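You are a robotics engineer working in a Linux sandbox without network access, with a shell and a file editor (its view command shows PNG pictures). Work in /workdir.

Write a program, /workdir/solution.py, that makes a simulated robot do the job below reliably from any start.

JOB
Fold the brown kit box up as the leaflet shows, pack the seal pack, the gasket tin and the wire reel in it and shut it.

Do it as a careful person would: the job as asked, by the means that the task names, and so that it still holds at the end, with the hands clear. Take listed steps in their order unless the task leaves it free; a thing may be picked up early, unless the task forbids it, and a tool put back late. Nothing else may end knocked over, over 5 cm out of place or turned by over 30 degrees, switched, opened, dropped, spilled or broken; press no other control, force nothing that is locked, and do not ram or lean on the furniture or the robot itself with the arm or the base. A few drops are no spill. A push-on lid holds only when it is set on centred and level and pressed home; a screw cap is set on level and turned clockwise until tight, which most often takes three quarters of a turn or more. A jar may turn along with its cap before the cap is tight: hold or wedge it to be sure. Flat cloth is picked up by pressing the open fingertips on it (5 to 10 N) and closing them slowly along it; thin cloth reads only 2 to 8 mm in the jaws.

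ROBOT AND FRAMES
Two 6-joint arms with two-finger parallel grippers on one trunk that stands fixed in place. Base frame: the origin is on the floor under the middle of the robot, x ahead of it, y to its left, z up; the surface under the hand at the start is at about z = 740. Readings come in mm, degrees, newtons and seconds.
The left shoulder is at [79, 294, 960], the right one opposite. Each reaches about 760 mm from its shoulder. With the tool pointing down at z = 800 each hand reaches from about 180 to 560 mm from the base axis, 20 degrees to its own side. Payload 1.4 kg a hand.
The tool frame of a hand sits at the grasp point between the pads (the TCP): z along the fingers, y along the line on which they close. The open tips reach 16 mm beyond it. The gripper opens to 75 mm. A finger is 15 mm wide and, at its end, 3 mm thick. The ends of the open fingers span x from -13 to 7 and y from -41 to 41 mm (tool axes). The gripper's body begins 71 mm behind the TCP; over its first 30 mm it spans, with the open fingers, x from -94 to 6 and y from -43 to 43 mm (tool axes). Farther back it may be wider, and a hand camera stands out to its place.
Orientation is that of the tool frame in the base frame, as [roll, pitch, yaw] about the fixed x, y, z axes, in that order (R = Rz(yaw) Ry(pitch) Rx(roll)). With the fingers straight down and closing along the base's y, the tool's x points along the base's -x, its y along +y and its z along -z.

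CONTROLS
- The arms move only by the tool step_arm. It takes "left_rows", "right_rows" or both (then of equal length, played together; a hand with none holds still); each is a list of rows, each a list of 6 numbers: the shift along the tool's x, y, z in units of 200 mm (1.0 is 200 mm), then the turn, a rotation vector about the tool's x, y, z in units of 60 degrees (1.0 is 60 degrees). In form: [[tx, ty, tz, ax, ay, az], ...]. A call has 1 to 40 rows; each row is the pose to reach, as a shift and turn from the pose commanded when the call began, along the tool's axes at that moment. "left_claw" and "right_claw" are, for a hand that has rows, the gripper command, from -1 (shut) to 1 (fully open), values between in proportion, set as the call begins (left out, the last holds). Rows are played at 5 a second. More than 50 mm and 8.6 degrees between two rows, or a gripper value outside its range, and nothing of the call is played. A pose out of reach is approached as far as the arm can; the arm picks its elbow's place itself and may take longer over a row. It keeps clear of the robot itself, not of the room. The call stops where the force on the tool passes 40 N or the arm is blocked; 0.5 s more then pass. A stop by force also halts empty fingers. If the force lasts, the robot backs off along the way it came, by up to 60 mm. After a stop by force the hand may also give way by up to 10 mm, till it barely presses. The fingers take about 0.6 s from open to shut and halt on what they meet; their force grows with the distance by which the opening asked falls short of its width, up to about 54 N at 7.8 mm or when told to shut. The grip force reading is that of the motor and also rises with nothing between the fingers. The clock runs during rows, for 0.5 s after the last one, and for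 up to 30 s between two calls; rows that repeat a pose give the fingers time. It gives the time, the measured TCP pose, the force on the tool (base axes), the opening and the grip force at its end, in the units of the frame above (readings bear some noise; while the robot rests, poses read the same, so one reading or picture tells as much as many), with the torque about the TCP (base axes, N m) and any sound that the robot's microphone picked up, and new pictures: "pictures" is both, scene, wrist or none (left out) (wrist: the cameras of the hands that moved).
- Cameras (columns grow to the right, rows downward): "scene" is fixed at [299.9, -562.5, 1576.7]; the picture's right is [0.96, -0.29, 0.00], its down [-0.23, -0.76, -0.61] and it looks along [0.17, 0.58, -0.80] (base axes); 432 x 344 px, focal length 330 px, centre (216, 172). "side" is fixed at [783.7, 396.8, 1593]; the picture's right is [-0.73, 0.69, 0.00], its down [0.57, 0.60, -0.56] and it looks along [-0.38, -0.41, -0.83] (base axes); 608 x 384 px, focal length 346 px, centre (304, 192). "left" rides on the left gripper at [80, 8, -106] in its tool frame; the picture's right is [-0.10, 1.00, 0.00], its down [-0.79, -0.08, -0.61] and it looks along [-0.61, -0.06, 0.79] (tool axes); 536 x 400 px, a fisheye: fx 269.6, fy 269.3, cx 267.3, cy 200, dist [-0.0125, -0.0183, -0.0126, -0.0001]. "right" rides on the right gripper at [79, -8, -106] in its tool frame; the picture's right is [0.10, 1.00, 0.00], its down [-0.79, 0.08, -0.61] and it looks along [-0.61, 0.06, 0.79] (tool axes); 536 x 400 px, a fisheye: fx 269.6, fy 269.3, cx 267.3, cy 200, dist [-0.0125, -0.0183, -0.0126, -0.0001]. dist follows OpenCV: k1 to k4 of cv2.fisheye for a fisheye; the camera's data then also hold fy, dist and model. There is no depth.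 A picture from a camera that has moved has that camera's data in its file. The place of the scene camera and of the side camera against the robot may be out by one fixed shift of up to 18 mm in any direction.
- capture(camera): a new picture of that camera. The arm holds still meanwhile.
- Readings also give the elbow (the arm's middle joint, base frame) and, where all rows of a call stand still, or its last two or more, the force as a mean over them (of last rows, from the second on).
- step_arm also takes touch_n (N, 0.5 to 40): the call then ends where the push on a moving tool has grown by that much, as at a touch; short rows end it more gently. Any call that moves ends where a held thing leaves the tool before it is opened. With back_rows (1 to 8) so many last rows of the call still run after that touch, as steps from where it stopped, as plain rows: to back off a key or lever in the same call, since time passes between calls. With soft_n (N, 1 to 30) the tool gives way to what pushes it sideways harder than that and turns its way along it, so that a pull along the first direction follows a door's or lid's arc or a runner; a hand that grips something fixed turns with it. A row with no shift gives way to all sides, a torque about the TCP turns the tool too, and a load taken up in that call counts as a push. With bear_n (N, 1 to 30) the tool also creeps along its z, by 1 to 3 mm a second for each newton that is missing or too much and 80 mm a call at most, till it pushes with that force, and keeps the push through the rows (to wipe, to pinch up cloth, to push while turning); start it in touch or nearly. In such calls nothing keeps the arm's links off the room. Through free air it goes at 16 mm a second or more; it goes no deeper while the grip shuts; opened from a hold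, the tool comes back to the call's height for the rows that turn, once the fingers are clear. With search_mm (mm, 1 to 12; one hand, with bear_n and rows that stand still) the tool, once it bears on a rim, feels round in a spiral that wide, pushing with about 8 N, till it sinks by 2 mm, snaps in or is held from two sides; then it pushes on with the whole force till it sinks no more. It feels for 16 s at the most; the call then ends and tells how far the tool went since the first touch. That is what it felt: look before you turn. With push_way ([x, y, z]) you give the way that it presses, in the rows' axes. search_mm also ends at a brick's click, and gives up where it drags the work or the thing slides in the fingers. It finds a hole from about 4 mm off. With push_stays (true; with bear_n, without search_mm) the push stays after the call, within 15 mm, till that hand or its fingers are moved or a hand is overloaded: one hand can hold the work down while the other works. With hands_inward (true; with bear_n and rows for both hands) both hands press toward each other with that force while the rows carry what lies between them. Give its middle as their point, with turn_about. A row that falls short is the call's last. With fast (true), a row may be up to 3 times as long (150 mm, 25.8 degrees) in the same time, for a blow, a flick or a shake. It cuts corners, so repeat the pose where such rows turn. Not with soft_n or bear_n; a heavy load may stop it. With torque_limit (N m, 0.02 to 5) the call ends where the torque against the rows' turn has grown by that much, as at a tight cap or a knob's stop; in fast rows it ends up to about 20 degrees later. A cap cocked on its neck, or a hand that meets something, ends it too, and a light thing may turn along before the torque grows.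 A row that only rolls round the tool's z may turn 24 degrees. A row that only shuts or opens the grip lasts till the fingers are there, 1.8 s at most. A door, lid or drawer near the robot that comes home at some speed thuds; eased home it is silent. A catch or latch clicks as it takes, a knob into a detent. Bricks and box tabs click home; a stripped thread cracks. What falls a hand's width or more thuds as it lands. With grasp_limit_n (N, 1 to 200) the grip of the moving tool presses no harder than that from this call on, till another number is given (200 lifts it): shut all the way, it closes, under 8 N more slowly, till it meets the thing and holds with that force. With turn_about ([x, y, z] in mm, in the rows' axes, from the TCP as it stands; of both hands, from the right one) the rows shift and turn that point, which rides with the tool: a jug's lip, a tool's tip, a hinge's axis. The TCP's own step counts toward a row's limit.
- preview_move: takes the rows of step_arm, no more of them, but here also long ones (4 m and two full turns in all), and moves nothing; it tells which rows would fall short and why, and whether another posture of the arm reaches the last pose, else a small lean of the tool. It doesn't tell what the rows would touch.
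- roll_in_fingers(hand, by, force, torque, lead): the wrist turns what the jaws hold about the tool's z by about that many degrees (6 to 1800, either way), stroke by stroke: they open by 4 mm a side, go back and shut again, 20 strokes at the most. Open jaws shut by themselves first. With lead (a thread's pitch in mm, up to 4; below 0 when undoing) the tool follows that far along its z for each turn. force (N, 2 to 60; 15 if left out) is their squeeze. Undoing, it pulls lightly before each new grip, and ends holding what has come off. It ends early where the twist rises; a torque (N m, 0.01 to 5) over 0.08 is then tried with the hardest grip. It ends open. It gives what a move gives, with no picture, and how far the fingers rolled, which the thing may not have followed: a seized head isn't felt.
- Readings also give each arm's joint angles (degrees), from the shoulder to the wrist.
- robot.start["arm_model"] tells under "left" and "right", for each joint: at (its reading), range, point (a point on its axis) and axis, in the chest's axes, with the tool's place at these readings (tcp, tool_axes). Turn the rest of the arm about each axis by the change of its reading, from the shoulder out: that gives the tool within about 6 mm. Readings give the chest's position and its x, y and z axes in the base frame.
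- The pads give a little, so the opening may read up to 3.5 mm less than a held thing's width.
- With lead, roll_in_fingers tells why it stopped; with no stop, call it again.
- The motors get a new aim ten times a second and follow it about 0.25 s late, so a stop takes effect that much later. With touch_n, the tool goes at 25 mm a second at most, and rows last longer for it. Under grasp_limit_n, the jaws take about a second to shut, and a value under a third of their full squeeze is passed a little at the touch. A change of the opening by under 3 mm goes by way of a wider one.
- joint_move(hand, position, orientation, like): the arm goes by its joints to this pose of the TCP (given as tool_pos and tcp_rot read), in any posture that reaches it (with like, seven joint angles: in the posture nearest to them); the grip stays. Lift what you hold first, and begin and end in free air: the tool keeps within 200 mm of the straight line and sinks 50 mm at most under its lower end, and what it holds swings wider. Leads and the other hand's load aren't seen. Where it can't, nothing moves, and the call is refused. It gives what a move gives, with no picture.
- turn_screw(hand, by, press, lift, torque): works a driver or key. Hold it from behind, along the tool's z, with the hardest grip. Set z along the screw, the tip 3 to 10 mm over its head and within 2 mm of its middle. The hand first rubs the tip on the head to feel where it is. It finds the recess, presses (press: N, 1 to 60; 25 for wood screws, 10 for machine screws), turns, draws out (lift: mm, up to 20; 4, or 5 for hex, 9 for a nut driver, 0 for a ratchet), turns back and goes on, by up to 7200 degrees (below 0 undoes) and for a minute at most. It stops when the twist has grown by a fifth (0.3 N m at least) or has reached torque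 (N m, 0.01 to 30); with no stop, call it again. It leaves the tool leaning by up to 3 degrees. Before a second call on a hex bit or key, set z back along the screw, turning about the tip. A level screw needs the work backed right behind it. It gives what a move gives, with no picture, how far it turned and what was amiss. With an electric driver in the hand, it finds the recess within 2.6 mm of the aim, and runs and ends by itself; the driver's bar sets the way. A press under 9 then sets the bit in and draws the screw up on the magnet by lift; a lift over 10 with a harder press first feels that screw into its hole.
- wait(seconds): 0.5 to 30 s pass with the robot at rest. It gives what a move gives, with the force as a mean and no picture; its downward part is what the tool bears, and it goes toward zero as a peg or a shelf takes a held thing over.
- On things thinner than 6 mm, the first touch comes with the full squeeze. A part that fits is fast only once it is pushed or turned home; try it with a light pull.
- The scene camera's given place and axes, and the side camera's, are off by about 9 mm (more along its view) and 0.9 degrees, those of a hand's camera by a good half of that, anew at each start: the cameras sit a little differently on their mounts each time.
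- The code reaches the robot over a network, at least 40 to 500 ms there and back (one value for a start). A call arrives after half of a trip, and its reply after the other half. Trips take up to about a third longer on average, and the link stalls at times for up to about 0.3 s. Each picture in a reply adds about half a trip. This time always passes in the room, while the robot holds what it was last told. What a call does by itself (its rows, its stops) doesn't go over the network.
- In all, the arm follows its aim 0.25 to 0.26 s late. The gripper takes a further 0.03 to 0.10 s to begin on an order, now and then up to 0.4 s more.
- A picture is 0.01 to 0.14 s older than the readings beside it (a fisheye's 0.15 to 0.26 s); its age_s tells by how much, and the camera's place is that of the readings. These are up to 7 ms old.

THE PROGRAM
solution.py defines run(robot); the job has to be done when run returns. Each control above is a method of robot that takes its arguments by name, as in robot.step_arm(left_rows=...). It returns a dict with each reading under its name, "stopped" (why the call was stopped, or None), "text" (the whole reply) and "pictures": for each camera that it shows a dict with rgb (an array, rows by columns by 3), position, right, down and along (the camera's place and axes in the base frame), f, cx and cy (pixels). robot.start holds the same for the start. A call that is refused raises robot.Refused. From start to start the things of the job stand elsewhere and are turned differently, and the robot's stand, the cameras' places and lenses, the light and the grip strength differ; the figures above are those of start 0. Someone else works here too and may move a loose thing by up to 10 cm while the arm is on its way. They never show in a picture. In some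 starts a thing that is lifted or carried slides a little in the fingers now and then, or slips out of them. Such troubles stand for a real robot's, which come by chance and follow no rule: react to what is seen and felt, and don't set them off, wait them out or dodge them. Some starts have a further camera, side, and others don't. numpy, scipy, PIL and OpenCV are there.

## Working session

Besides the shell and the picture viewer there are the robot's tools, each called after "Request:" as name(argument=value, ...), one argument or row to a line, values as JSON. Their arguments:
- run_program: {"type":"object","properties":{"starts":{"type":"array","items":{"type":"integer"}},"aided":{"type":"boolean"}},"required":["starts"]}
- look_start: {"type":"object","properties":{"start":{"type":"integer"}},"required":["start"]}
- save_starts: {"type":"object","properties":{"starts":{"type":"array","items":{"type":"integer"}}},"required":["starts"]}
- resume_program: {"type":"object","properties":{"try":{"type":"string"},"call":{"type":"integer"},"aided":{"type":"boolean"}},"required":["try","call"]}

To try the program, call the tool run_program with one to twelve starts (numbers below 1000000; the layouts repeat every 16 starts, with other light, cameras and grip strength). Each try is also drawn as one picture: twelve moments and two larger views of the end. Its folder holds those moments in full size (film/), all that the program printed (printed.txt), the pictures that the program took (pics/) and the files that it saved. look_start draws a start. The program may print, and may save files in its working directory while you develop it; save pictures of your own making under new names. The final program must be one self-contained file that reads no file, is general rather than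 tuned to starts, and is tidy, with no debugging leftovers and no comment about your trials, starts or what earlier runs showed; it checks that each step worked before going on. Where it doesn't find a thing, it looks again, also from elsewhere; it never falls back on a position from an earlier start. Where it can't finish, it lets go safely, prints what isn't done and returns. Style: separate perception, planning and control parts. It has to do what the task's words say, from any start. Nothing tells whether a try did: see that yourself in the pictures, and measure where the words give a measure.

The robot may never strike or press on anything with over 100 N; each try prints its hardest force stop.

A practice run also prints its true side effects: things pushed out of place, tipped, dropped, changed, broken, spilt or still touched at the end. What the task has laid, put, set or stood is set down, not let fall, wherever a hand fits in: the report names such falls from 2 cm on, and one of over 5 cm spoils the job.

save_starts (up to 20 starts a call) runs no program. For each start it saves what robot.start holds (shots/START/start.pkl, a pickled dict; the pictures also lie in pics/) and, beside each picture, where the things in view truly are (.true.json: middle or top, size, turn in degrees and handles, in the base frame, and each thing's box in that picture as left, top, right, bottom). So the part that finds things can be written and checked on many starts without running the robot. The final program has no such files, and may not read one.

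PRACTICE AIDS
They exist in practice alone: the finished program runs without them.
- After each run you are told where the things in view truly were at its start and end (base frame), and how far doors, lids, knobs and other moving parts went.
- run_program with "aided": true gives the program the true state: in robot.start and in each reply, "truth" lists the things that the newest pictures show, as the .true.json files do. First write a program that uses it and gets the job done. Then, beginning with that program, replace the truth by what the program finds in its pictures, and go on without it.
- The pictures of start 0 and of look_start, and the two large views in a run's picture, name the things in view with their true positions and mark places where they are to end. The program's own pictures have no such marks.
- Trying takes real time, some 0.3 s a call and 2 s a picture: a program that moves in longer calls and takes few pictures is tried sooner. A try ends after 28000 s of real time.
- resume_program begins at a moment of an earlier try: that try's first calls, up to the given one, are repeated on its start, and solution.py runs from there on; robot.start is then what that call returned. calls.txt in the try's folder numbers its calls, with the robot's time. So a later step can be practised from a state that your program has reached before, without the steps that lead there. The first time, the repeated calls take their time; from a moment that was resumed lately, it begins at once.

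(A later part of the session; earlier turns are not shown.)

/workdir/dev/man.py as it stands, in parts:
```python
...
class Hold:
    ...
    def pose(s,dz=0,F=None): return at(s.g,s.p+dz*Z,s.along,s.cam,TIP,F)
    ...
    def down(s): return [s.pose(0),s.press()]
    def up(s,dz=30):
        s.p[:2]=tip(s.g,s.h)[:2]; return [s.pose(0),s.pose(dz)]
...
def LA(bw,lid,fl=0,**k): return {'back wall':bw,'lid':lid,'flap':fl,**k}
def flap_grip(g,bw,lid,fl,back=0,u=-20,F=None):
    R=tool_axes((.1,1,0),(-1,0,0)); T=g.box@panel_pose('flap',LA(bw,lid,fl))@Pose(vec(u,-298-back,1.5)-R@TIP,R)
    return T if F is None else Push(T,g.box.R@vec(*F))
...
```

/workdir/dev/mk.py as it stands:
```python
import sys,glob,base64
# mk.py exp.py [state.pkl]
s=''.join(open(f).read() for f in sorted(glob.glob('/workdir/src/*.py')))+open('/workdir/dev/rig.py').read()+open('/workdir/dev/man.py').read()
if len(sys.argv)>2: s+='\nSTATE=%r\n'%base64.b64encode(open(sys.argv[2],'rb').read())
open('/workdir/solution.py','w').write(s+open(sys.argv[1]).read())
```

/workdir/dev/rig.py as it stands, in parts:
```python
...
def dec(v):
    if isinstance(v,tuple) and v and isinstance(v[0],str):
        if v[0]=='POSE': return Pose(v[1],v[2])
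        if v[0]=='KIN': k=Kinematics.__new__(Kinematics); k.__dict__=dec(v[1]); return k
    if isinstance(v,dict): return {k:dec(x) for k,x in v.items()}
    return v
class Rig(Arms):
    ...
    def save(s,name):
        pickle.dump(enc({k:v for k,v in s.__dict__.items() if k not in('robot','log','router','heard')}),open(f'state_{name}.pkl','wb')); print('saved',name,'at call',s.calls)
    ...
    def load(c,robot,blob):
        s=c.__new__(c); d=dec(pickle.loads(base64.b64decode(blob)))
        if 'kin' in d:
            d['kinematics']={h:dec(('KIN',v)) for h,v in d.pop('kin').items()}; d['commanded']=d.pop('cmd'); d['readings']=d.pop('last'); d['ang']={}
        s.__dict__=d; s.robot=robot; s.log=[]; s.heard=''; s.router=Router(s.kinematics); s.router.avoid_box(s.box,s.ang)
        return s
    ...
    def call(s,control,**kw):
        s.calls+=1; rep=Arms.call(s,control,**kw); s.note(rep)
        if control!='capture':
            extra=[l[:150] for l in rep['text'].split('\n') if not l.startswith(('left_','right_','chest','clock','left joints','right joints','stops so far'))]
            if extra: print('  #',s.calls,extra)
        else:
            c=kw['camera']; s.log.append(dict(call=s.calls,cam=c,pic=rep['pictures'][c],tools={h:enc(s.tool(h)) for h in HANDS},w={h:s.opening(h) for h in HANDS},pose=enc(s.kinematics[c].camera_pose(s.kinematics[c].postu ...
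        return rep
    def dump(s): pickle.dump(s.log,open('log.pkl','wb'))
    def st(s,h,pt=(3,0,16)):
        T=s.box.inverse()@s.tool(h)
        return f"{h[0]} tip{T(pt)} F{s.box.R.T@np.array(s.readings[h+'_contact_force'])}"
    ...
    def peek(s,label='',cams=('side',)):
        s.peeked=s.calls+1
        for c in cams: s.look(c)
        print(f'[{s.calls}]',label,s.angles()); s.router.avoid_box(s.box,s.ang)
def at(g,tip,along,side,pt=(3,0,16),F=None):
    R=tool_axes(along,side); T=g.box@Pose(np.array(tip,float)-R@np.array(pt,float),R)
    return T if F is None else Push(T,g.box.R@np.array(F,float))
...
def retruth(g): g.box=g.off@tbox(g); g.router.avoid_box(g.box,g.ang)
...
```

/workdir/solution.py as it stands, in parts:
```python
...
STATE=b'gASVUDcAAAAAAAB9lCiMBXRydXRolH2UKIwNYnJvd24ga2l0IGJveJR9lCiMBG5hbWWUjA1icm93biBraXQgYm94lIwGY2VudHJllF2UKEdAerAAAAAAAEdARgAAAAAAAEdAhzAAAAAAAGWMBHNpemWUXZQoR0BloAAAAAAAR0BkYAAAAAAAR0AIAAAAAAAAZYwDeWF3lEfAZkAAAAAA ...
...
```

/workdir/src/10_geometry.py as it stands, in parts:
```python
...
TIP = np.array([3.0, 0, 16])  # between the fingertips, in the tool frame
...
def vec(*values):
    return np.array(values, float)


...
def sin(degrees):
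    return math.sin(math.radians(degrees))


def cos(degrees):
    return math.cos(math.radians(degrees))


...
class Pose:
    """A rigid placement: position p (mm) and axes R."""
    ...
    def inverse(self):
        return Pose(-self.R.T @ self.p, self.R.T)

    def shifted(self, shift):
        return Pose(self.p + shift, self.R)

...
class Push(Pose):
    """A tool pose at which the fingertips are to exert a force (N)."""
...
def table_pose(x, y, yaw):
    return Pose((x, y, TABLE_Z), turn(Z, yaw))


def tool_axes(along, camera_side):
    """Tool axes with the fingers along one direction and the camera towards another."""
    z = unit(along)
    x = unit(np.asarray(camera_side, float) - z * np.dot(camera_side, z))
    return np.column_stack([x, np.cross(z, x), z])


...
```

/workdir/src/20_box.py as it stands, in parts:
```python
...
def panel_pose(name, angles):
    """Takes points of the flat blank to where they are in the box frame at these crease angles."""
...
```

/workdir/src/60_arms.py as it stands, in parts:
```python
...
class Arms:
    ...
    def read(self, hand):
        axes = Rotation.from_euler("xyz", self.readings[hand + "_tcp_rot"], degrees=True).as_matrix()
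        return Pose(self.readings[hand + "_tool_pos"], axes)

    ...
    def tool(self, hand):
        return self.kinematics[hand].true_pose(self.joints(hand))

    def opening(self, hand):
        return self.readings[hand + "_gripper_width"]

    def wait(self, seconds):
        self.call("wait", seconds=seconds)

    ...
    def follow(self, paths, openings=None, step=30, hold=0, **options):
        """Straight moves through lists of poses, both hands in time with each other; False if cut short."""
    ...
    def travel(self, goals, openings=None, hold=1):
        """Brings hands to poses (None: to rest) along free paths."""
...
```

Request:
resume_program(
  try="037_start12",
  call=265,
  aided=true,
)

```text
start 12: the program ran to its end; ended at 559 s after 61 calls; force stops 0; side effects: kit box is still touched; kit box roll is still touched; picture: runs/038_start12/film.png
truly, at the start (base frame, mm): brown kit box middle [424.0, 27.0, 741.0], turned -175.0 degrees; seal pack middle [353.0, 302.0, 750.0], turned 137.0 degrees; brown kit box inside top [425.0, 25.0, 743.0], turned -175.0 degrees; gasket tin middle [560.0, 323.0, 749.0], turned 17.0 degrees; wire reel middle [328.0, -395.0, 749.0], turned -145.0 degrees; brown kit box right back ear middle [322.0, -88.0, 741.0], turned to 0.0 degrees (shut 90.0, open 0.0); brown kit box right side middle [314.0, 18.0, 741.0], turned to 0.0 degrees (shut 90.0, open 0.0); diaphragm middle [370.0, 575.0, 751.0], turned -90.0 degrees; brown kit box right lid wing middle [341.0, -191.0, 741.0], turned to 0.0 degrees (shut 90.0, open 0.0); scrap tray middle [430.0, 435.0, 752.0], turned -90.0 degrees; brown kit box back wall middle [433.0, -79.0, 741.0], turned to -0.0 degrees (shut 90.0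, open 0.0); ring nut middle [325.0, 670.0, 748.0], turned -90.0 degrees; brown kit box right front ear middle [305.0, 125.0, 741.0], turned to -0.0 degrees (shut 90.0, open 0.0); brown kit box lid middle [441.0, -180.0, 741.0], turned to 0.0 degrees (shut 90.0, open 0.0); brown kit box front wall middle [416.0, 133.0, 741.0], turned to -0.0 degrees (shut 90.0, open 0.0); torn diaphragm middle [500.0, 575.0, 751.0], turned -90.0 degrees
truly, at the end (base frame, mm): brown kit box middle [427.0, 41.0, 741.0], turned -180.0 degrees; seal pack middle [353.0, 302.0, 750.0], turned 137.0 degrees; brown kit box inside top [427.0, 39.0, 743.0], turned -180.0 degrees; gasket tin middle [560.0, 323.0, 749.0], turned 17.0 degrees; wire reel middle [328.0, -395.0, 749.0], turned -145.0 degrees; brown kit box inner wall middle [427.0, 116.0, 767.0], turned to 95.8 degrees (shut 90.0, open 0.0); brown kit box front wall middle [427.0, 123.0, 766.0], turned to 89.4 degrees (shut 90.0, open 0.0); brown kit box wall top middle [427.0, 120.0, 791.0], turned to 83.3 degrees (shut 90.0, open 0.0); brown kit box right front ear middle [370.0, 119.0, 765.0], turned to 89.6 degrees (shut 90.0, open 0.0); brown kit box left side middle [513.0, 42.0, 766.0], turned to 91.4 degrees (shut 90.0, open 0.0); brown kit box right side middle [341.0, 41.0, 766.0], turned to 91.2 degrees (shut 90.0, open 0.0); brown kit box lid flap middle [428.0, -195.0, 897.0], turned to -0.9 degrees (shut 90.0, open 0.0); brown kit box left lid wing middle [513.0, -120.0, 838.0], turned to 81.1 degrees (shut 90.0, open 0.0); brown kit box left back ear middle [486.0, -36.0, 765.0], turned to 91.5 degrees (shut 90.0, open 0.0); brown kit box right back ear middle [369.0, -37.0, 765.0], turned to 89.7 degrees (shut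 90.0, open 0.0); brown kit box back wall middle [427.0, -62.0, 753.0], turned to 27.8 degrees (shut 90.0, open 0.0)
truly, parts that move: brown kit box right back ear turns from 90 (shut) to 0 (open) degrees: 0 at the start, 0 to 154.8 on the way, 89.7 at the end; brown kit box right side turns from 90 (shut) to 0 (open) degrees: 0 at the start, 0 to 91.3 on the way, 91.2 at the end; brown kit box right lid wing turns from 90 (shut) to 0 (open) degrees: 0 at the start, 0 to 151.1 on the way, 87.2 at the end; brown kit box back wall turns from 90 (shut) to 0 (open) degrees: -0 at the start, -0 to 67.9 on the way, 27.8 at the end; brown kit box right front ear turns from 90 (shut) to 0 (open) degrees: -0 at the start, -0 to 92.9 on the way, 89.6 at the end; brown kit box lid turns from 90 (shut) to 0 (open) degrees: 0 at the start, 0 to 41.9 on the way, 22.5 at the end; brown kit box front wall turns from 90 (shut) to 0 (open) degrees: -0 at the start, -0 to 90.5 on the way, 89.4 at the end; brown kit box inner wall turns from 90 (shut) to 0 (open) degrees: 14 at the start, 14 to 108.8 on the way, 95.8 at the end
[273] top fS=90 fBE=156 WT=83 IW=96 box427,44,2
[277] free fS=92 fBE=92 box427,44,2
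[283] top nBE=155 box427,44,2
[287] free nS=91 nBE=90 box427,44,2
2.6
[293] up BW=68 LID=41 FL=-14 box427,44,3
[298] free BW=30 LID=23 box427,44,3
saved a at call 298
2.1 [302] pinch LID=22 nW=27 box428,44,3
[304] 90 LID=18 nW=87 box428,44,3
r tip[ -64.  -181.7  127.6] F[-0.2  1.1 -0.3] [ -54.8 -184.9  127. ] [307] top nW=151 box423,44,-2
[312] free nW=87 box427,43,1
1.9 [316] pinch  box427,43,1
[318] 90 LID=30 fW=89 box429,42,2
r tip[  46.6 -191.9  119.8] F[ 1.1 -1.6  1.2] [  57.4 -188.1  126. ] [321] top LID=36 fW=139 box425,41,-1
[326] free BW=28 fW=81 box427,41,0
saved b at call 326
```

```bash
cd /workdir
cat >> dev/man.py <<'E'
def fold_flap(g,top=135):
    P=lambda *a,**k: flap_grip(g,*a,u=-44,**k); h='right'; b,l=g.ang['back wall'],g.ang['lid']
    g.travel({h:P(b,l,0,45)},{h:45}); g.follow({h:[P(b,l,0)]},step=15); g.follow({h:[P(b,l,0)]},{h:0},hold=3); print(g.opening(h))
    g.follow({h:[P(b*.7,l*.8,20),P(b*.4,l*.6,45),P(0,8,70),P(0,3,90,F=(0,0,-1)),P(0,0,110,F=(0,0,-2)),P(0,0,top,F=(0,0,-2))]},step=20); g.wait(4); print(g.st(h),end=' '); g.peek('top')
    g.follow({h:[P(0,3,110),P(0,8,85)]},step=20); g.follow({h:[P(0,8,85)]},{h:30},hold=1); g.follow({h:[P(0,8,85,50)]}); g.peek('free',('side','right'))
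    T=lambda v,z,F=None,tilt=15: at(g,(0,v,z),(.1,sin(tilt),-cos(tilt)),(-1,0,0),TIP,F and (0,)+F)
    g.travel({h:T(-310,45)},{h:0})
    g.follow({h:[T(-295,36),T(-280,33,(1.5,-1)),T(-266,27,(2.5,-2.5),5),T(-256,17,(1.5,-4),0),T(-254,7,(0,-6),0),T(-256,17,(0,-2),0),T(-266,35,None,0),T(-300,55,None,0)]},step=12); g.peek('pressed',('side','right'))
def lid_point(g,bw,lid,tilt,F=None,r=130,gap=0):
    Q=panel_pose('lid',LA(bw,lid)); T=at(g,Q((0,-130.5-r,-1-gap)),(.1,sin(tilt),-cos(tilt)),(-1,0,0),(3,2,16))
    return T if F is None else Push(T,g.box.R@(Q.R@Z*F[0]+Y*F[1]))
def raise_back(g):
    h='right'; P=lambda *a,**k: lid_point(g,*a,**k)
    T=lambda v,z,tilt=48: at(g,(0,v,z),(.1,sin(tilt),-cos(tilt)),(-1,0,0))
    g.travel({h:T(-305,25)},{h:0}); g.follow({h:[T(-300,6),T(-275,6)]},step=10)
    g.follow({h:[P(b,l,48,(.8,0),r=r) for b,l,r in ((5,10,142),(20,12,140),(45,14,135),(70,16,130),(88,20,130))]},step=20); g.wait(4); print(g.st(h),end=' '); g.peek('up')
    g.follow({h:[P(70,16,48),P(45,14,48),P(40,10,48,gap=20)]},step=20); g.peek('rest',('side','right'))
def shut(g):
    h='right'; P=lambda *a,**k: lid_point(g,*a,**k)
    g.follow({h:[P(b,l,48,(.8,0)) for b,l in ((50,14),(70,16),(88,20),(90,35))]},step=20); print(g.st(h),end=' '); g.peek()
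    for l,t in ((45,42),(55,36),(65,30),(73,24),(80,18),(86,14),(91,10)):
        g.follow({h:[P(91,l,t,(1.2,1.))]},step=8); print(g.st(h),end=' '); g.peek(l)
    g.follow({h:[P(91,91,10,(4,1.5))]},step=8); g.wait(5); print(g.st(h),end=' '); g.peek('press')
    g.follow({h:[P(91,91,10),P(91,91,10,gap=60)]},step=12); g.peek('off')
    for k in range(3): g.wait(10); g.peek('wait',('side','right'))
E
cat > dev/e.py <<'E'
def run(robot):
    g=Rig.load(robot,STATE); retruth(g)
    H=Hold(g,'left',(0,30),(.08,-.45,-1),(-1,0,0),16)
    fold_flap(g); g.save('a'); retruth(g); raise_back(g); 
    g.follow({'left':H.up(70)},step=12); g.peek(); retruth(g)
    H=Hold(g,'left',(0,89),(.08,-.6,-1),(-1,0,0),5); H.p[2]=0
    g.follow({'left':[H.pose(70).shifted(10*Y),H.pose(10).shifted(5*Y)]+H.down()},step=15); g.peek(); retruth(g); g.save('b')
    shut(g)
    g.dump()
E
python3 dev/mk.py dev/e.py runs/038_start12/state_b.pkl
```

```text
(no output)
```

Request:
resume_program(
  try="038_start12",
  call=326,
  aided=true,
)

```text
start 12: the program ran to its end; ended at 678 s after 57 calls; force stops 0; side effects: kit box lid is still touched; kit box flap is still touched; picture: runs/039_start12/film.png
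truly, at the start (base frame, mm): brown kit box middle [424.0, 27.0, 741.0], turned -175.0 degrees; seal pack middle [353.0, 302.0, 750.0], turned 137.0 degrees; brown kit box inside top [425.0, 25.0, 743.0], turned -175.0 degrees; gasket tin middle [560.0, 323.0, 749.0], turned 17.0 degrees; wire reel middle [328.0, -395.0, 749.0], turned -145.0 degrees; brown kit box right back ear middle [322.0, -88.0, 741.0], turned to 0.0 degrees (shut 90.0, open 0.0); brown kit box right side middle [314.0, 18.0, 741.0], turned to 0.0 degrees (shut 90.0, open 0.0); diaphragm middle [370.0, 575.0, 751.0], turned -90.0 degrees; brown kit box right lid wing middle [341.0, -191.0, 741.0], turned to 0.0 degrees (shut 90.0, open 0.0); scrap tray middle [430.0, 435.0, 752.0], turned -90.0 degrees; brown kit box back wall middle [433.0, -79.0, 741.0], turned to -0.0 degrees (shut 90.0, open 0.0); ring nut middle [325.0, 670.0, 748.0], turned -90.0 degrees; brown kit box right front ear middle [305.0, 125.0, 741.0], turned to -0.0 degrees (shut 90.0, open 0.0); brown kit box lid middle [441.0, -180.0, 741.0], turned to 0.0 degrees (shut 90.0, open 0.0); brown kit box front wall middle [416.0, 133.0, 741.0], turned to -0.0 degrees (shut 90.0, open 0.0); torn diaphragm middle [500.0, 575.0, 751.0], turned -90.0 degrees
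truly, at the end (base frame, mm): brown kit box middle [457.0, 10.0, 821.0], turned -176.0 degrees; seal pack middle [353.0, 302.0, 750.0], turned 137.0 degrees; brown kit box inside top [457.0, 11.0, 823.0], turned -176.0 degrees; gasket tin middle [560.0, 323.0, 749.0], turned 17.0 degrees; wire reel middle [328.0, -395.0, 749.0], turned -145.0 degrees; brown kit box lid middle [445.0, 94.0, 901.0], turned to 35.6 degrees (shut 90.0, open 0.0); brown kit box lid flap middle [442.0, 166.0, 868.0], turned to 86.7 degrees (shut 90.0, open 0.0); brown kit box wall top middle [455.0, 89.0, 772.0], turned to 82.1 degrees (shut 90.0, open 0.0); brown kit box front wall middle [458.0, 68.0, 758.0], turned to 89.5 degrees (shut 90.0, open 0.0); brown kit box inner wall middle [458.0, 66.0, 765.0], turned to 96.9 degrees (shut 90.0, open 0.0); brown kit box right front ear middle [400.0, 63.0, 757.0], turned to 89.7 degrees (shut 90.0, open 0.0); brown kit box left lid wing middle [535.0, 100.0, 891.0], turned to 67.3 degrees (shut 90.0, open 0.0); brown kit box right lid wing middle [361.0, 88.0, 876.0], turned to 80.5 degrees (shut 90.0, open 0.0); brown kit box back wall middle [451.0, -4.0, 905.0], turned to 90.5 degrees (shut 90.0, open 0.0); brown kit box left back ear middle [510.0, 2.0, 906.0], turned to 91.3 degrees (shut 90.0, open 0.0); brown kit box right back ear middle [392.0, -6.0, 897.0], turned to 90.8 degrees (shut 90.0, open 0.0)
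truly, parts that move: brown kit box right back ear turns from 90 (shut) to 0 (open) degrees: 0 at the start, 0 to 155.2 on the way, 90.8 at the end; brown kit box right side turns from 90 (shut) to 0 (open) degrees: 0 at the start, 0 to 91.4 on the way, 88.6 at the end; brown kit box right lid wing turns from 90 (shut) to 0 (open) degrees: 0 at the start, 0 to 150.6 on the way, 80.5 at the end; brown kit box back wall turns from 90 (shut) to 0 (open) degrees: -0 at the start, -0 to 90.6 on the way, 90.5 at the end; brown kit box right front ear turns from 90 (shut) to 0 (open) degrees: -0 at the start, -0 to 90.8 on the way, 89.7 at the end; brown kit box lid turns from 90 (shut) to 0 (open) degrees: 0 at the start, 0 to 64.3 on the way, 35.6 at the end; brown kit box front wall turns from 90 (shut) to 0 (open) degrees: -0 at the start, -0 to 90.5 on the way, 89.5 at the end; brown kit box wall top turns from 90 (shut) to 0 (open) degrees: 83.2 at the start, 82.1 to 83.3 on the way, 82.1 at the end
2.2
r tip[ -42.4 -274.4   11.6] F[-0.9 -1.2  0.2] [332] top FL=136 box427,41,0
[337] free LID=6 FL=78 box427,41,0
[341] pressed LID=8 box427,41,0
saved a at call 341
r tip[ -1.6 -47.6 173.8] F[-0.4 -1.  -0.8] [346] up LID=63 box427,42,0
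[349] rest LID=27 box427,42,0
[351]   box427,43,0
[353]  BW=22 box427,43,0
saved b at call 353
r tip[  0.6 -10.8 173.9] F[-0.4 -3.3  5.2] [355]  BW=53 LID=64 box429,54,1 t15
r tip[  2.   14.6 185.2] F[-1.5 -6.1  8.4] [357] 45 fS=89 nFE=91 BW=54 fW=74 box432,52,2 t25
r tip[  3.1  51.3 193.6] F[-3.  -4.  10.6] [359] 55 BW=56 fW=72 box435,52,2 t39
r tip[  6.3  81.9 190.8] F[-0.5  0.6 11.7] [361] 65 nFE=90 BW=58 LID=63 nW=86 fW=68 box438,55,2 t50
r tip[  6.4 100.9 182.7] F[-1.9  0.9 13.5] [363] 73 nS=89 WT=82 IW=97 BW=59 FL=92 nW=81 box439,58,2 t58
r tip[ 11.5  99.9 149.8] F[-3.  -1.1 11.4] [365] 80 nBE=91 BW=90 LID=32 FL=113 fW=67 box454,19,3 t72
r tip[ 11.8 101.4 149.2] F[-2.4 -1.2 15.4] [367] 86  box454,19,3 t72
r tip[ 10.8 104.3 148.1] F[-5.2 -3.1 18.3] [369] 91  box454,19,3 t72
r tip[ 12.3 104.9 147.2] F[-3.4 -3.2 20.6] [372] press FL=114 box455,20,3 t73
[374] off LID=35 FL=91 box457,12,4 t66
[377] wait FL=89 box457,11,4 t65
[380] wait FL=88 box457,10,4 t65
[383] wait FL=87 box457,10,4 t64
```

```bash
cd /workdir
python3 - <<'E'
s=open('dev/man.py').read()
i=s.index('def shut(g):')
s=s[:i]+'''def shut(g,H):
    h='right'; P=lambda *a,**k: lid_point(g,*a,r=60,**k); cams=('side','right')
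    b,l=g.ang['back wall'],g.ang['lid']
    g.follow({h:[lid_point(g,b,l,62,gap=25),P(b,l,62,gap=12)]},step=20)
    for k in (.3,.6,.85,1):
        g.follow({h:[P(b+(90-b)*k,l,62,(2.2,0))]},step=10); print(g.st(h),end=' '); g.peek(k,cams)
    for l,t in ((40,58),(48,54),(56,48)):
        g.follow({h:[P(91,l,t,(2.5,1.))]},step=8); print(g.st(h),end=' '); g.peek(l,cams)
    g.save('c')
    g.follow({'left':[H.pose(0),H.pose(60).shifted(28*Y),H.pose(70).shifted(70*Y)]},step=12); g.peek('left out',cams)
    for l,t in ((65,40),(73,32),(80,25),(86,18),(91,12)):
        g.follow({h:[P(91,l,t,(2.5,0.))]},step=8); print(g.st(h),end=' '); g.peek(l,('side','left'))
    g.follow({h:[P(91,91,10,(7,0))]},step=8); g.wait(5); print(g.st(h),end=' '); g.peek('press')
    g.follow({h:[P(91,91,10),P(91,91,10,gap=60)]},step=12); g.peek('off')
    for k in range(3): g.wait(10); g.peek('wait',cams)
'''
open('dev/man.py','w').write(s)
E
cat > dev/e.py <<'E'
def run(robot):
    g=Rig.load(robot,STATE); retruth(g)
    H=Hold(g,'left',(0,30),(.08,-.45,-1),(-1,0,0),16)
    g.peek('',('side','right','scene')); print(g.ang)
    raise_back(g); g.peek('',('scene',)); g.save('b')
    shut(g,H)
    g.dump()
E
python3 dev/mk.py dev/e.py runs/039_start12/state_a.pkl
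```

```text
(no output)
```

Request:
resume_program(
  try="039_start12",
  call=341,
  aided=true,
)

```text
start 12: the program ran to its end; ended at 686 s after 66 calls; force stops 0; side effects: none; picture: runs/040_start12/film.png
truly, at the start (base frame, mm): brown kit box middle [424.0, 27.0, 741.0], turned -175.0 degrees; seal pack middle [353.0, 302.0, 750.0], turned 137.0 degrees; brown kit box inside top [425.0, 25.0, 743.0], turned -175.0 degrees; gasket tin middle [560.0, 323.0, 749.0], turned 17.0 degrees; wire reel middle [328.0, -395.0, 749.0], turned -145.0 degrees; brown kit box right back ear middle [322.0, -88.0, 741.0], turned to 0.0 degrees (shut 90.0, open 0.0); brown kit box right side middle [314.0, 18.0, 741.0], turned to 0.0 degrees (shut 90.0, open 0.0); diaphragm middle [370.0, 575.0, 751.0], turned -90.0 degrees; brown kit box right lid wing middle [341.0, -191.0, 741.0], turned to 0.0 degrees (shut 90.0, open 0.0); scrap tray middle [430.0, 435.0, 752.0], turned -90.0 degrees; brown kit box back wall middle [433.0, -79.0, 741.0], turned to -0.0 degrees (shut 90.0, open 0.0); ring nut middle [325.0, 670.0, 748.0], turned -90.0 degrees; brown kit box right front ear middle [305.0, 125.0, 741.0], turned to -0.0 degrees (shut 90.0, open 0.0); brown kit box lid middle [441.0, -180.0, 741.0], turned to 0.0 degrees (shut 90.0, open 0.0); brown kit box front wall middle [416.0, 133.0, 741.0], turned to -0.0 degrees (shut 90.0, open 0.0); torn diaphragm middle [500.0, 575.0, 751.0], turned -90.0 degrees
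truly, at the end (base frame, mm): brown kit box middle [428.0, 272.0, 741.0], turned -179.0 degrees; seal pack middle [341.0, 375.0, 750.0], turned -179.0 degrees; brown kit box inside top [429.0, 271.0, 743.0], turned -179.0 degrees; gasket tin middle [560.0, 323.0, 749.0], turned 17.0 degrees; wire reel middle [328.0, -395.0, 749.0], turned -145.0 degrees; brown kit box lid flap middle [432.0, 53.0, 891.0], turned to 78.3 degrees (shut 90.0, open 0.0); brown kit box lid middle [431.0, 94.0, 820.0], turned to 18.8 degrees (shut 90.0, open 0.0); brown kit box back wall middle [430.0, 169.0, 753.0], turned to 27.5 degrees (shut 90.0, open 0.0); brown kit box right back ear middle [370.0, 193.0, 767.0], turned to 89.5 degrees (shut 90.0, open 0.0); brown kit box left back ear middle [489.0, 196.0, 767.0], turned to 91.2 degrees (shut 90.0, open 0.0); brown kit box right lid wing middle [345.0, 104.0, 835.0], turned to 77.3 degrees (shut 90.0, open 0.0); brown kit box left lid wing middle [518.0, 107.0, 834.0], turned to 73.5 degrees (shut 90.0, open 0.0); brown kit box right side middle [341.0, 271.0, 766.0], turned to 88.8 degrees (shut 90.0, open 0.0); brown kit box left side middle [516.0, 274.0, 766.0], turned to 88.8 degrees (shut 90.0, open 0.0); brown kit box wall top middle [427.0, 351.0, 791.0], turned to 83.3 degrees (shut 90.0, open 0.0); brown kit box inner wall middle [427.0, 347.0, 767.0], turned to 95.8 degrees (shut 90.0, open 0.0)
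truly, parts that move: brown kit box right back ear turns from 90 (shut) to 0 (open) degrees: 0 at the start, 0 to 89.6 on the way, 89.5 at the end; brown kit box right side turns from 90 (shut) to 0 (open) degrees: 0 at the start, 0 to 91.3 on the way, 88.8 at the end; brown kit box right lid wing turns from 90 (shut) to 0 (open) degrees: 0 at the start, 0 to 87.1 on the way, 77.3 at the end; brown kit box back wall turns from 90 (shut) to 0 (open) degrees: -0 at the start, -0 to 69.3 on the way, 27.5 at the end; brown kit box right front ear turns from 90 (shut) to 0 (open) degrees: -0 at the start, -0 to 89.6 on the way, 89.6 at the end; brown kit box lid turns from 90 (shut) to 0 (open) degrees: 0 at the start, 0 to 62.8 on the way, 18.8 at the end; brown kit box front wall turns from 90 (shut) to 0 (open) degrees: -0 at the start, -0 to 89.5 on the way, 89.4 at the end; brown kit box inner wall turns from 90 (shut) to 0 (open) degrees: 95.8 at the start, 95.8 to 95.8 on the way, 95.8 at the end
[344]  LID=10 box427,41,0
{'flap': 78.6, 'lid': 9.7, 'back wall': 27.8, 'near side': 91.2, 'front wall': 89.4, 'far side': 91.3, 'near wing': 87.1, 'far wing': 81.1, 'wall top': 83.3, 'near back ear': 89.5, 'far back ear': 91.5, 'far front ear': 89.6, 'inner wall': 95.8, 'near front ear': 89.6}
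r tip[ -1.9 -47.3 174.1] F[-0.8 -2.2 -0.2] [349] up LID=63 box427,42,0
[352] rest LID=27 box427,42,0
[353]   box427,42,0
saved b at call 353
r tip[  -2.1 -131.9   93.5] F[ 0.1  0.3 -0.7] [357] 0.3 BW=42 LID=38 box427,42,0
r tip[  -3.1 -101.6  101.3] F[-0.1 -1.9  0.5] [360] 0.6 BW=53 LID=48 box427,42,0
r tip[ -3.2 -74.9 103.8] F[-0.5 -2.2 -0.1] [363] 0.85 BW=62 LID=57 box427,42,0
r tip[ -3.  -66.6 104.1] F[-1.3 -7.3  2.8] [366] 1 BW=65 box427,43,0
r tip[  1.1 -56.9 103.8] F[-1.9 -9.4  4.8] [369] 40 BW=67 LID=55 box430,50,2
r tip[  2.3 -53.3 103. ] F[ -1.6 -11.4   8.4] [372] 48 fS=91 BW=68 nW=86 fW=80 box430,52,2
r tip[  2.8 -49.  102.4] F[ -2.6 -15.6  11. ] [375] 56 nS=89 fS=89 BW=69 LID=54 nW=78 fW=74 box431,54,3
saved c at call 375
[378] left out BW=37 LID=27 nW=77 box425,164,2
r tip[ -4.  -31.6  69.9] F[-1.6 -1.2  1.6] [381] 65 BW=30 LID=26 box425,198,1
r tip[ -3.8 -28.8  63. ] F[-2.5 -2.2  0.8] [384] 73 BW=29 LID=25 box425,217,1
r tip[ -3.7 -28.7  56.1] F[-0.3 -0.6  1.5] [387] 80 BW=28 LID=23 box427,236,1
r tip[ -3.7 -29.2  49.7] F[-3.  -1.9  0.7] [390] 86 BW=27 LID=21 box430,255,0
r tip[ -3.6 -29.4  44.6] F[-2.9 -2.   0.9] [393] 91 BW=26 LID=19 box430,269,0
r tip[ -8.6 -37.8  29.9] F[ 0.2 -0.8  0.4] [396] press  box429,272,1
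[398] off BW=28 box428,272,1
[401] wait  box428,272,1
[404] wait  box428,272,1
[407] wait  box428,272,1
```

```bash
cd /workdir
python3 - <<'E'
s=open('dev/man.py').read()
i=s.index('def shut(g,H):')
s=s[:i]+'''def squeeze_flap(g,w=16,hold=3):
    h='right'; A=LA(g.ang['back wall'],g.ang['lid']); Q=g.box@panel_pose('lid',A)
    def P(beta,w,a=34,back=0):
        R=tool_axes((.2,cos(beta),sin(beta)),(-1,0,0)); p=vec(-20,-283.5+a,-1)-back*R[:,2]
        return Q@Pose(p-R@vec(3,-w/2,16),R)
    g.travel({h:P(36,66,back=45)},{h:75}); g.follow({h:[P(36,66)]},step=15); g.peek('in',('side','right'))
    for beta,ww,a in ((33,52,34),(25,42,36),(15,30,40),(3,w,44)):
        g.follow({h:[P(beta,ww,a)]},{h:ww},step=4); print(g.opening(h),end=' '); g.peek(ww)
    g.wait(hold)
    g.follow({h:[P(15,40,40),P(33,66)]},{h:75},step=15); g.follow({h:[P(36,66,back=50)]}); g.peek('free',('side','right'))
def shut(g):
    h='right'; w=42; cams=('side','right','left')
    P=lambda v,z,t,F=None: at(g,(0,v,z),(.15,sin(t),-cos(t)),(-1,0,0),(3,-w/2,16),F and (0,)+F)
    g.travel({h:P(-215,36,72)},{h:w})
    for v,z,F in ((-150,34,(1,0)),(-118,33,(2,-.5)),(-100,33,(3.5,-1)),(-83,33,(5,-1.5))):
        g.follow({h:[P(v,z,72,F)]},step=10); print(g.st(h,(3,-w/2,16)),end=' '); g.peek(v,cams)
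    g.save('c')
    for t in (62,54,46,38,30,23):
        g.follow({h:[P(-83,33,t,(5,-4))]},step=8); print(g.st(h,(3,-w/2,16)),end=' '); g.peek(t,cams)
    g.follow({h:[P(-83,31,20,(4,-9))]},step=8); g.wait(5); g.peek('press',cams)
    g.follow({h:[P(-85,33,20),P(-100,90,20)]},step=12); g.peek('off',cams)
    for k in range(3): g.wait(10); g.peek('wait',cams)
'''
open('dev/man.py','w').write(s)
E
cat > dev/e.py <<'E'
def run(robot):
    g=Rig.load(robot,STATE); retruth(g); g.ang['back wall']=22
    H=Hold(g,'left',(0,30),(.08,-.45,-1),(-1,0,0),16)
    squeeze_flap(g); g.save('a')
    g.follow({'left':H.up(70)},step=12); g.peek(); retruth(g)
    H=Hold(g,'left',(0,89),(.08,-.55,-1),(-1,0,0),14); H.p[2]=0
    g.follow({'left':[H.pose(70).shifted(10*Y),H.pose(10).shifted(5*Y)]+H.down()},step=15); g.peek(); retruth(g); g.save('b')
    shut(g)
    g.dump()
E
python3 dev/mk.py dev/e.py runs/040_start12/state_b.pkl
```

```text
(no output)
```

Request:
resume_program(
  try="040_start12",
  call=353,
  aided=true,
)

```text
start 12: the program ran to its end; ended at 710 s after 83 calls; force stops 0; side effects: none; picture: runs/041_start12/film.png
truly, at the start (base frame, mm): brown kit box middle [424.0, 27.0, 741.0], turned -175.0 degrees; seal pack middle [353.0, 302.0, 750.0], turned 137.0 degrees; brown kit box inside top [425.0, 25.0, 743.0], turned -175.0 degrees; gasket tin middle [560.0, 323.0, 749.0], turned 17.0 degrees; wire reel middle [328.0, -395.0, 749.0], turned -145.0 degrees; brown kit box right back ear middle [322.0, -88.0, 741.0], turned to 0.0 degrees (shut 90.0, open 0.0); brown kit box right side middle [314.0, 18.0, 741.0], turned to 0.0 degrees (shut 90.0, open 0.0); diaphragm middle [370.0, 575.0, 751.0], turned -90.0 degrees;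 brown kit box right lid wing middle [341.0, -191.0, 741.0], turned to 0.0 degrees (shut 90.0, open 0.0); scrap tray middle [430.0, 435.0, 752.0], turned -90.0 degrees; brown kit box back wall middle [433.0, -79.0, 741.0], turned to -0.0 degrees (shut 90.0, open 0.0); ring nut middle [325.0, 670.0, 748.0], turned -90.0 degrees; brown kit box right front ear middle [305.0, 125.0, 741.0], turned to -0.0 degrees (shut 90.0, open 0.0); brown kit box lid middle [441.0, -180.0, 741.0], turned to 0.0 degrees (shut 90.0, open 0.0); brown kit box front wall middle [416.0, 133.0, 741.0], turned to -0.0 degrees (shut 90.0, open 0.0); torn diaphragm middle [500.0, 575.0, 751.0], turned -90.0 degrees
truly, at the end (base frame, mm): brown kit box middle [426.0, 45.0, 741.0], turned -180.0 degrees; seal pack middle [353.0, 302.0, 750.0], turned 137.0 degrees; brown kit box inside top [426.0, 43.0, 743.0], turned -180.0 degrees; gasket tin middle [560.0, 323.0, 749.0], turned 17.0 degrees; wire reel middle [328.0, -395.0, 749.0], turned -145.0 degrees; brown kit box front wall middle [426.0, 127.0, 766.0], turned to 89.5 degrees (shut 90.0, open 0.0); brown kit box inner wall middle [426.0, 120.0, 767.0], turned to 95.7 degrees (shut 90.0, open 0.0); brown kit box wall top middle [426.0, 123.0, 791.0], turned to 83.4 degrees (shut 90.0, open 0.0); brown kit box right back ear middle [368.0, -34.0, 765.0], turned to 89.5 degrees (shut 90.0, open 0.0); brown kit box left back ear middle [485.0, -32.0, 765.0], turned to 91.4 degrees (shut 90.0, open 0.0); brown kit box back wall middle [427.0, -61.0, 745.0], turned to 7.7 degrees (shut 90.0, open 0.0); brown kit box left side middle [512.0, 45.0, 766.0], turned to 91.2 degrees (shut 90.0, open 0.0); brown kit box right side middle [340.0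, 45.0, 766.0], turned to 91.1 degrees (shut 90.0, open 0.0); brown kit box lid middle [427.0, -159.0, 769.0], turned to 8.4 degrees (shut 90.0, open 0.0); brown kit box right lid wing middle [344.0, -157.0, 788.0], turned to 87.0 degrees (shut 90.0, open 0.0); brown kit box left lid wing middle [512.0, -156.0, 788.0], turned to 80.9 degrees (shut 90.0, open 0.0)
truly, parts that move: brown kit box right back ear turns from 90 (shut) to 0 (open) degrees: 0 at the start, 0 to 89.5 on the way, 89.5 at the end; brown kit box right side turns from 90 (shut) to 0 (open) degrees: 0 at the start, 0 to 91.2 on the way, 91.1 at the end; brown kit box right lid wing turns from 90 (shut) to 0 (open) degrees: 0 at the start, 0 to 87.1 on the way, 87 at the end; brown kit box back wall turns from 90 (shut) to 0 (open) degrees: -0 at the start, -0 to 8.1 on the way, 7.7 at the end; brown kit box right front ear turns from 90 (shut) to 0 (open) degrees: -0 at the start, -0 to 89.6 on the way, 89.6 at the end; brown kit box lid turns from 90 (shut) to 0 (open) degrees: 0 at the start, 0 to 62.8 on the way, 8.4 at the end; brown kit box front wall turns from 90 (shut) to 0 (open) degrees: -0 at the start, -0 to 89.5 on the way, 89.5 at the end; brown kit box lid flap turns from 90 (shut) to 0 (open) degrees: 78.6 at the start, 78.5 to 91.3 on the way, 78.6 at the end
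[357] in LID=13 FL=85 box427,42,0
52.1 [359] 52 FL=79 box427,42,0
41.8 [361] 42  box427,42,0
30.0 [363] 30  box427,42,0
15.9 [365] 16  box427,42,0
[370] free LID=12 box427,42,0
saved a at call 370
[372]   box426,42,0
[374]   box426,42,0
saved b at call 374
r tip[  -0.  -147.8   38.7] F[ 0.  -0.7  0. ] [379] -150 BW=8 LID=7 box426,45,0 t5
r tip[  -0.8 -113.6   35.7] F[-0.2  0.1  0.9] [383] -118  box426,45,0 t2
r tip[ -2.1 -96.   35. ] F[-0.4  0.4 -0.6] [387] -100  box426,45,0 t1
r tip[ -6.3 -75.5  33.5] F[-0.5 -0.7  0.7] [391] -83 LID=8 box426,45,0
saved c at call 391
r tip[-11.9 -79.1  20.2] F[-0.2 -0.1 -0.3] [395] 62  box426,45,0
r tip[-11.5 -77.4  21.6] F[-0.4  0.3  0.1] [399] 54  box426,45,0
r tip[-10.7 -75.8  23.2] F[ 2.1  0.  -1.4] [403] 46  box426,45,0
r tip[-10.7 -73.6  24.6] F[-1.6 -0.7 -0.2] [407] 38  box426,45,0
r tip[ -6.1 -68.2  31.4] F[-1.2 -1.2  0.6] [411] 30  box426,45,0
r tip[ -5.5 -64.4  31.8] F[-1.6 -0.1 -0.1] [415] 23  box426,45,0
[420] press  box426,45,0
[424] off  box426,45,0
[428] wait  box426,45,0
[432] wait  box426,45,0
[436] wait  box426,45,0
```

```bash
cd /workdir && cat > dev/pics.py <<'E'
import sys,pickle,glob
from PIL import Image
# pics.py run cols scale call... (call numbers as printed by the rig)
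L={e['call']:e for e in pickle.load(open(glob.glob(f'/workdir/runs/{sys.argv[1]}_*/log.pkl')[0],'rb'))}
cols,sc=int(sys.argv[2]),float(sys.argv[3]); ims=[]
for c in sys.argv[4:]:
    c,*crop=c.split(':'); im=Image.fromarray(L[int(c)]['pic']['rgb']); k=sc
    if L[int(c)]['cam']=='side' and not crop: crop=['150,110,450,340']; k=sc*1.78
    if crop: im=im.crop(tuple(map(int,crop[0].split(','))))
    ims.append(im.resize((int(im.width*k),int(im.height*k)),Image.LANCZOS))
W=max(i.width for i in ims); H=max(i.height for i in ims)
M=Image.new('RGB',(W*cols,H*((len(ims)+cols-1)//cols)))
for i,im in enumerate(ims): M.paste(im,((i%cols)*W,(i//cols)*H))
M.save('/workdir/v/a.png')
E
python3 dev/pics.py 041 3 .85 356 357 365 369 370 377
```

```text
(no output)
```

View /workdir/v/a.png

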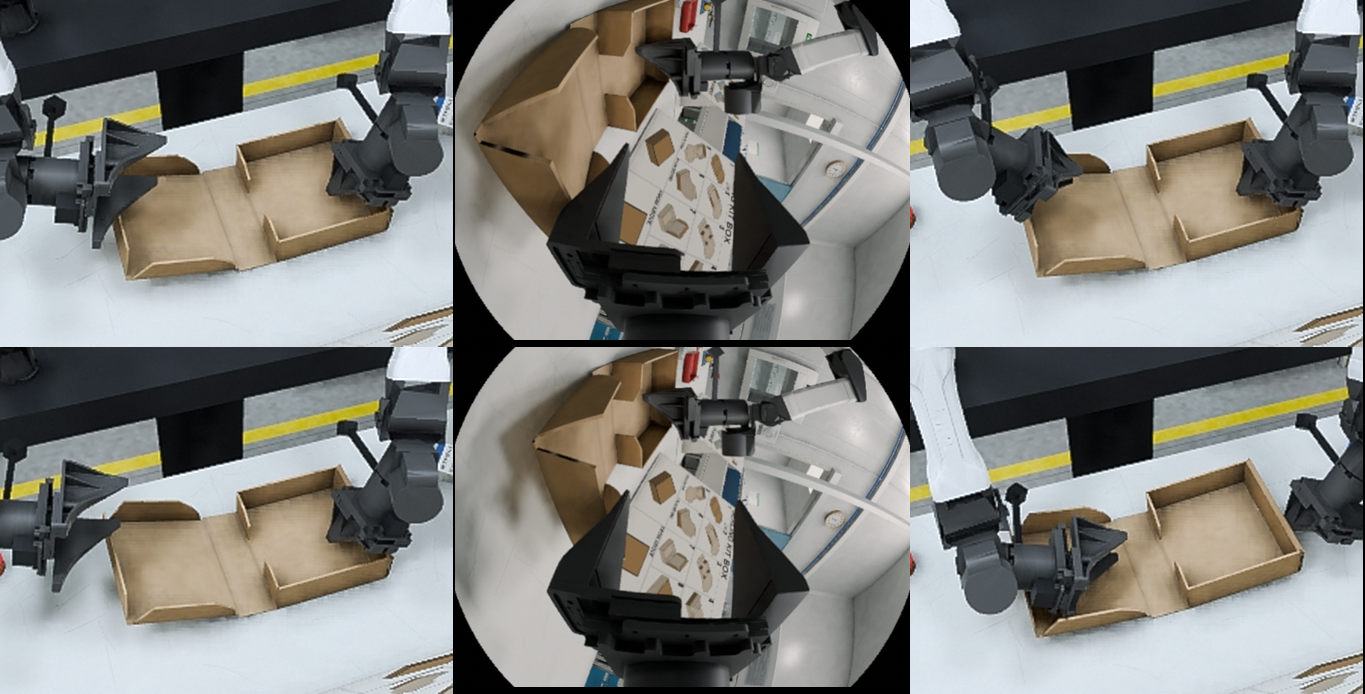

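```bash
cd /workdir && cat > /tmp/a.py <<'E'
exec(open('/workdir/dev/lib.py').read())
for run,calls in (('040',(352,353,357)),('041',(356,357,359,370,379))):
  L={e['call']:e for e in pickle.load(open(glob.glob(f'/workdir/runs/{run}_*/log.pkl')[0],'rb'))}
  for c in calls:
    e=L[c]; B=dec(e['box']); T=B.inverse()@dec(e['tools']['right']); t=e['truth']
    tb=table_pose(*t['brown kit box']['centre'][:2],t['brown kit box']['yaw']%360-180).inverse()
    print(run,c,T((3,-e['w']['right']/2,16)),T.R[:,2]*10,[(n,t['brown kit box '+n]['call'],t['brown kit box '+n]['now'],tb(t['brown kit box '+n]['centre'])) for n in('back wall','lid','lid flap')])
for b in (8,22): print(b,panel_pose('lid',{'back wall':b,'lid':27})([(0,-207,1.5),(0,-283.5,1.5),(0,-250,1.5)]))
E
python3 /tmp/a.py
```

```text
040 352 [   1.2 -221.3  117.9] [ 1.   7.3 -6.7] [('back wall', 327, 27.8, array([   1., -105.,   13.])), ('lid', 352, 26.9, array([   0., -178.,   77.])), ('lid flap', 352, 78.5, array([   0., -216.,  151.]))]
040 353 [   1.2 -221.3  117.9] [ 1.   7.3 -6.7] [('back wall', 327, 27.8, array([   1., -105.,   13.])), ('lid', 353, 26.9, array([   0., -178.,   77.])), ('lid flap', 353, 78.5, array([   0., -216.,  151.]))]
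040 357 [  -2.1 -131.9   93.3] [ 0.9  8.8 -4.6] [('back wall', 357, 41.6, array([   0., -100.,   18.])), ('lid', 357, 37.5, array([   0., -133.,  109.])), ('lid flap', 357, 78.4, array([   0., -129.,  192.]))]
041 356 [ -19.8 -207.8  103.4] [ 2.   9.6 -2.2] [('back wall', 327, 27.8, array([   1., -105.,   13.])), ('lid', 356, 13.4, array([   0., -203.,   31.])), ('lid flap', 356, 85.0, array([   0., -271.,   75.]))]
041 357 [ -19.8 -207.8  103.4] [ 2.   9.6 -2.2] [('back wall', 327, 27.8, array([   1., -105.,   13.])), ('lid', 357, 13.4, array([   0., -203.,   31.])), ('lid flap', 357, 85.0, array([   0., -271.,   75.]))]
041 359 [ -20.4 -206.8  107.9] [ 2.   9.4 -2.6] [('back wall', 327, 27.8, array([   1., -105.,   13.])), ('lid', 359, 12.8, array([   0., -202.,   35.])), ('lid flap', 359, 79.3, array([   0., -270.,   82.]))]
041 370 [ -31.4 -254.5  114.2] [ 1.9  9.5 -2.3] [('back wall', 327, 27.8, array([   1., -105.,   13.])), ('lid', 370, 12.4, array([   0., -202.,   34.])), ('lid flap', 370, 78.6, array([   0., -271.,   80.]))]
041 379 [  -0.1 -147.8   38.9] [ 1.4  9.4 -3. ] [('back wall', 379, 8.0, array([   1., -106.,    3.])), ('lid', 379, 7.1, array([   1., -206.,   18.])), ('lid flap', 379, 78.6, array([   2., -282.,   52.]))]
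8 [[   0.  -192.7   52.2]
 [   0.  -255.4   96.1]
 [   0.  -227.9   76.9]]
22 [[   0.  -177.1   77.6]
 [   0.  -227.3  135.3]
 [   0.  -205.3  110. ]]
```

```bash
cd /workdir && python3 - <<'E'
s=open('dev/e.py').read()
s=s.replace("    squeeze_flap(g)","    g.follow({'right':[g.tool('right').shifted(vec(0,-75,0))]}); g.peek(); squeeze_flap(g)")
open('dev/e.py','w').write(s)
s=open('dev/man.py').read()
s=s.replace("    g.travel({h:P(-215,36,72)},{h:w})\n","    g.follow({h:[P(-300,80,72),P(-290,38,72),P(-215,36,72)]},{h:w}); g.peek()\n")
open('dev/man.py','w').write(s)
E
python3 dev/mk.py dev/e.py runs/040_start12/state_b.pkl
```

```text
(no output)
```

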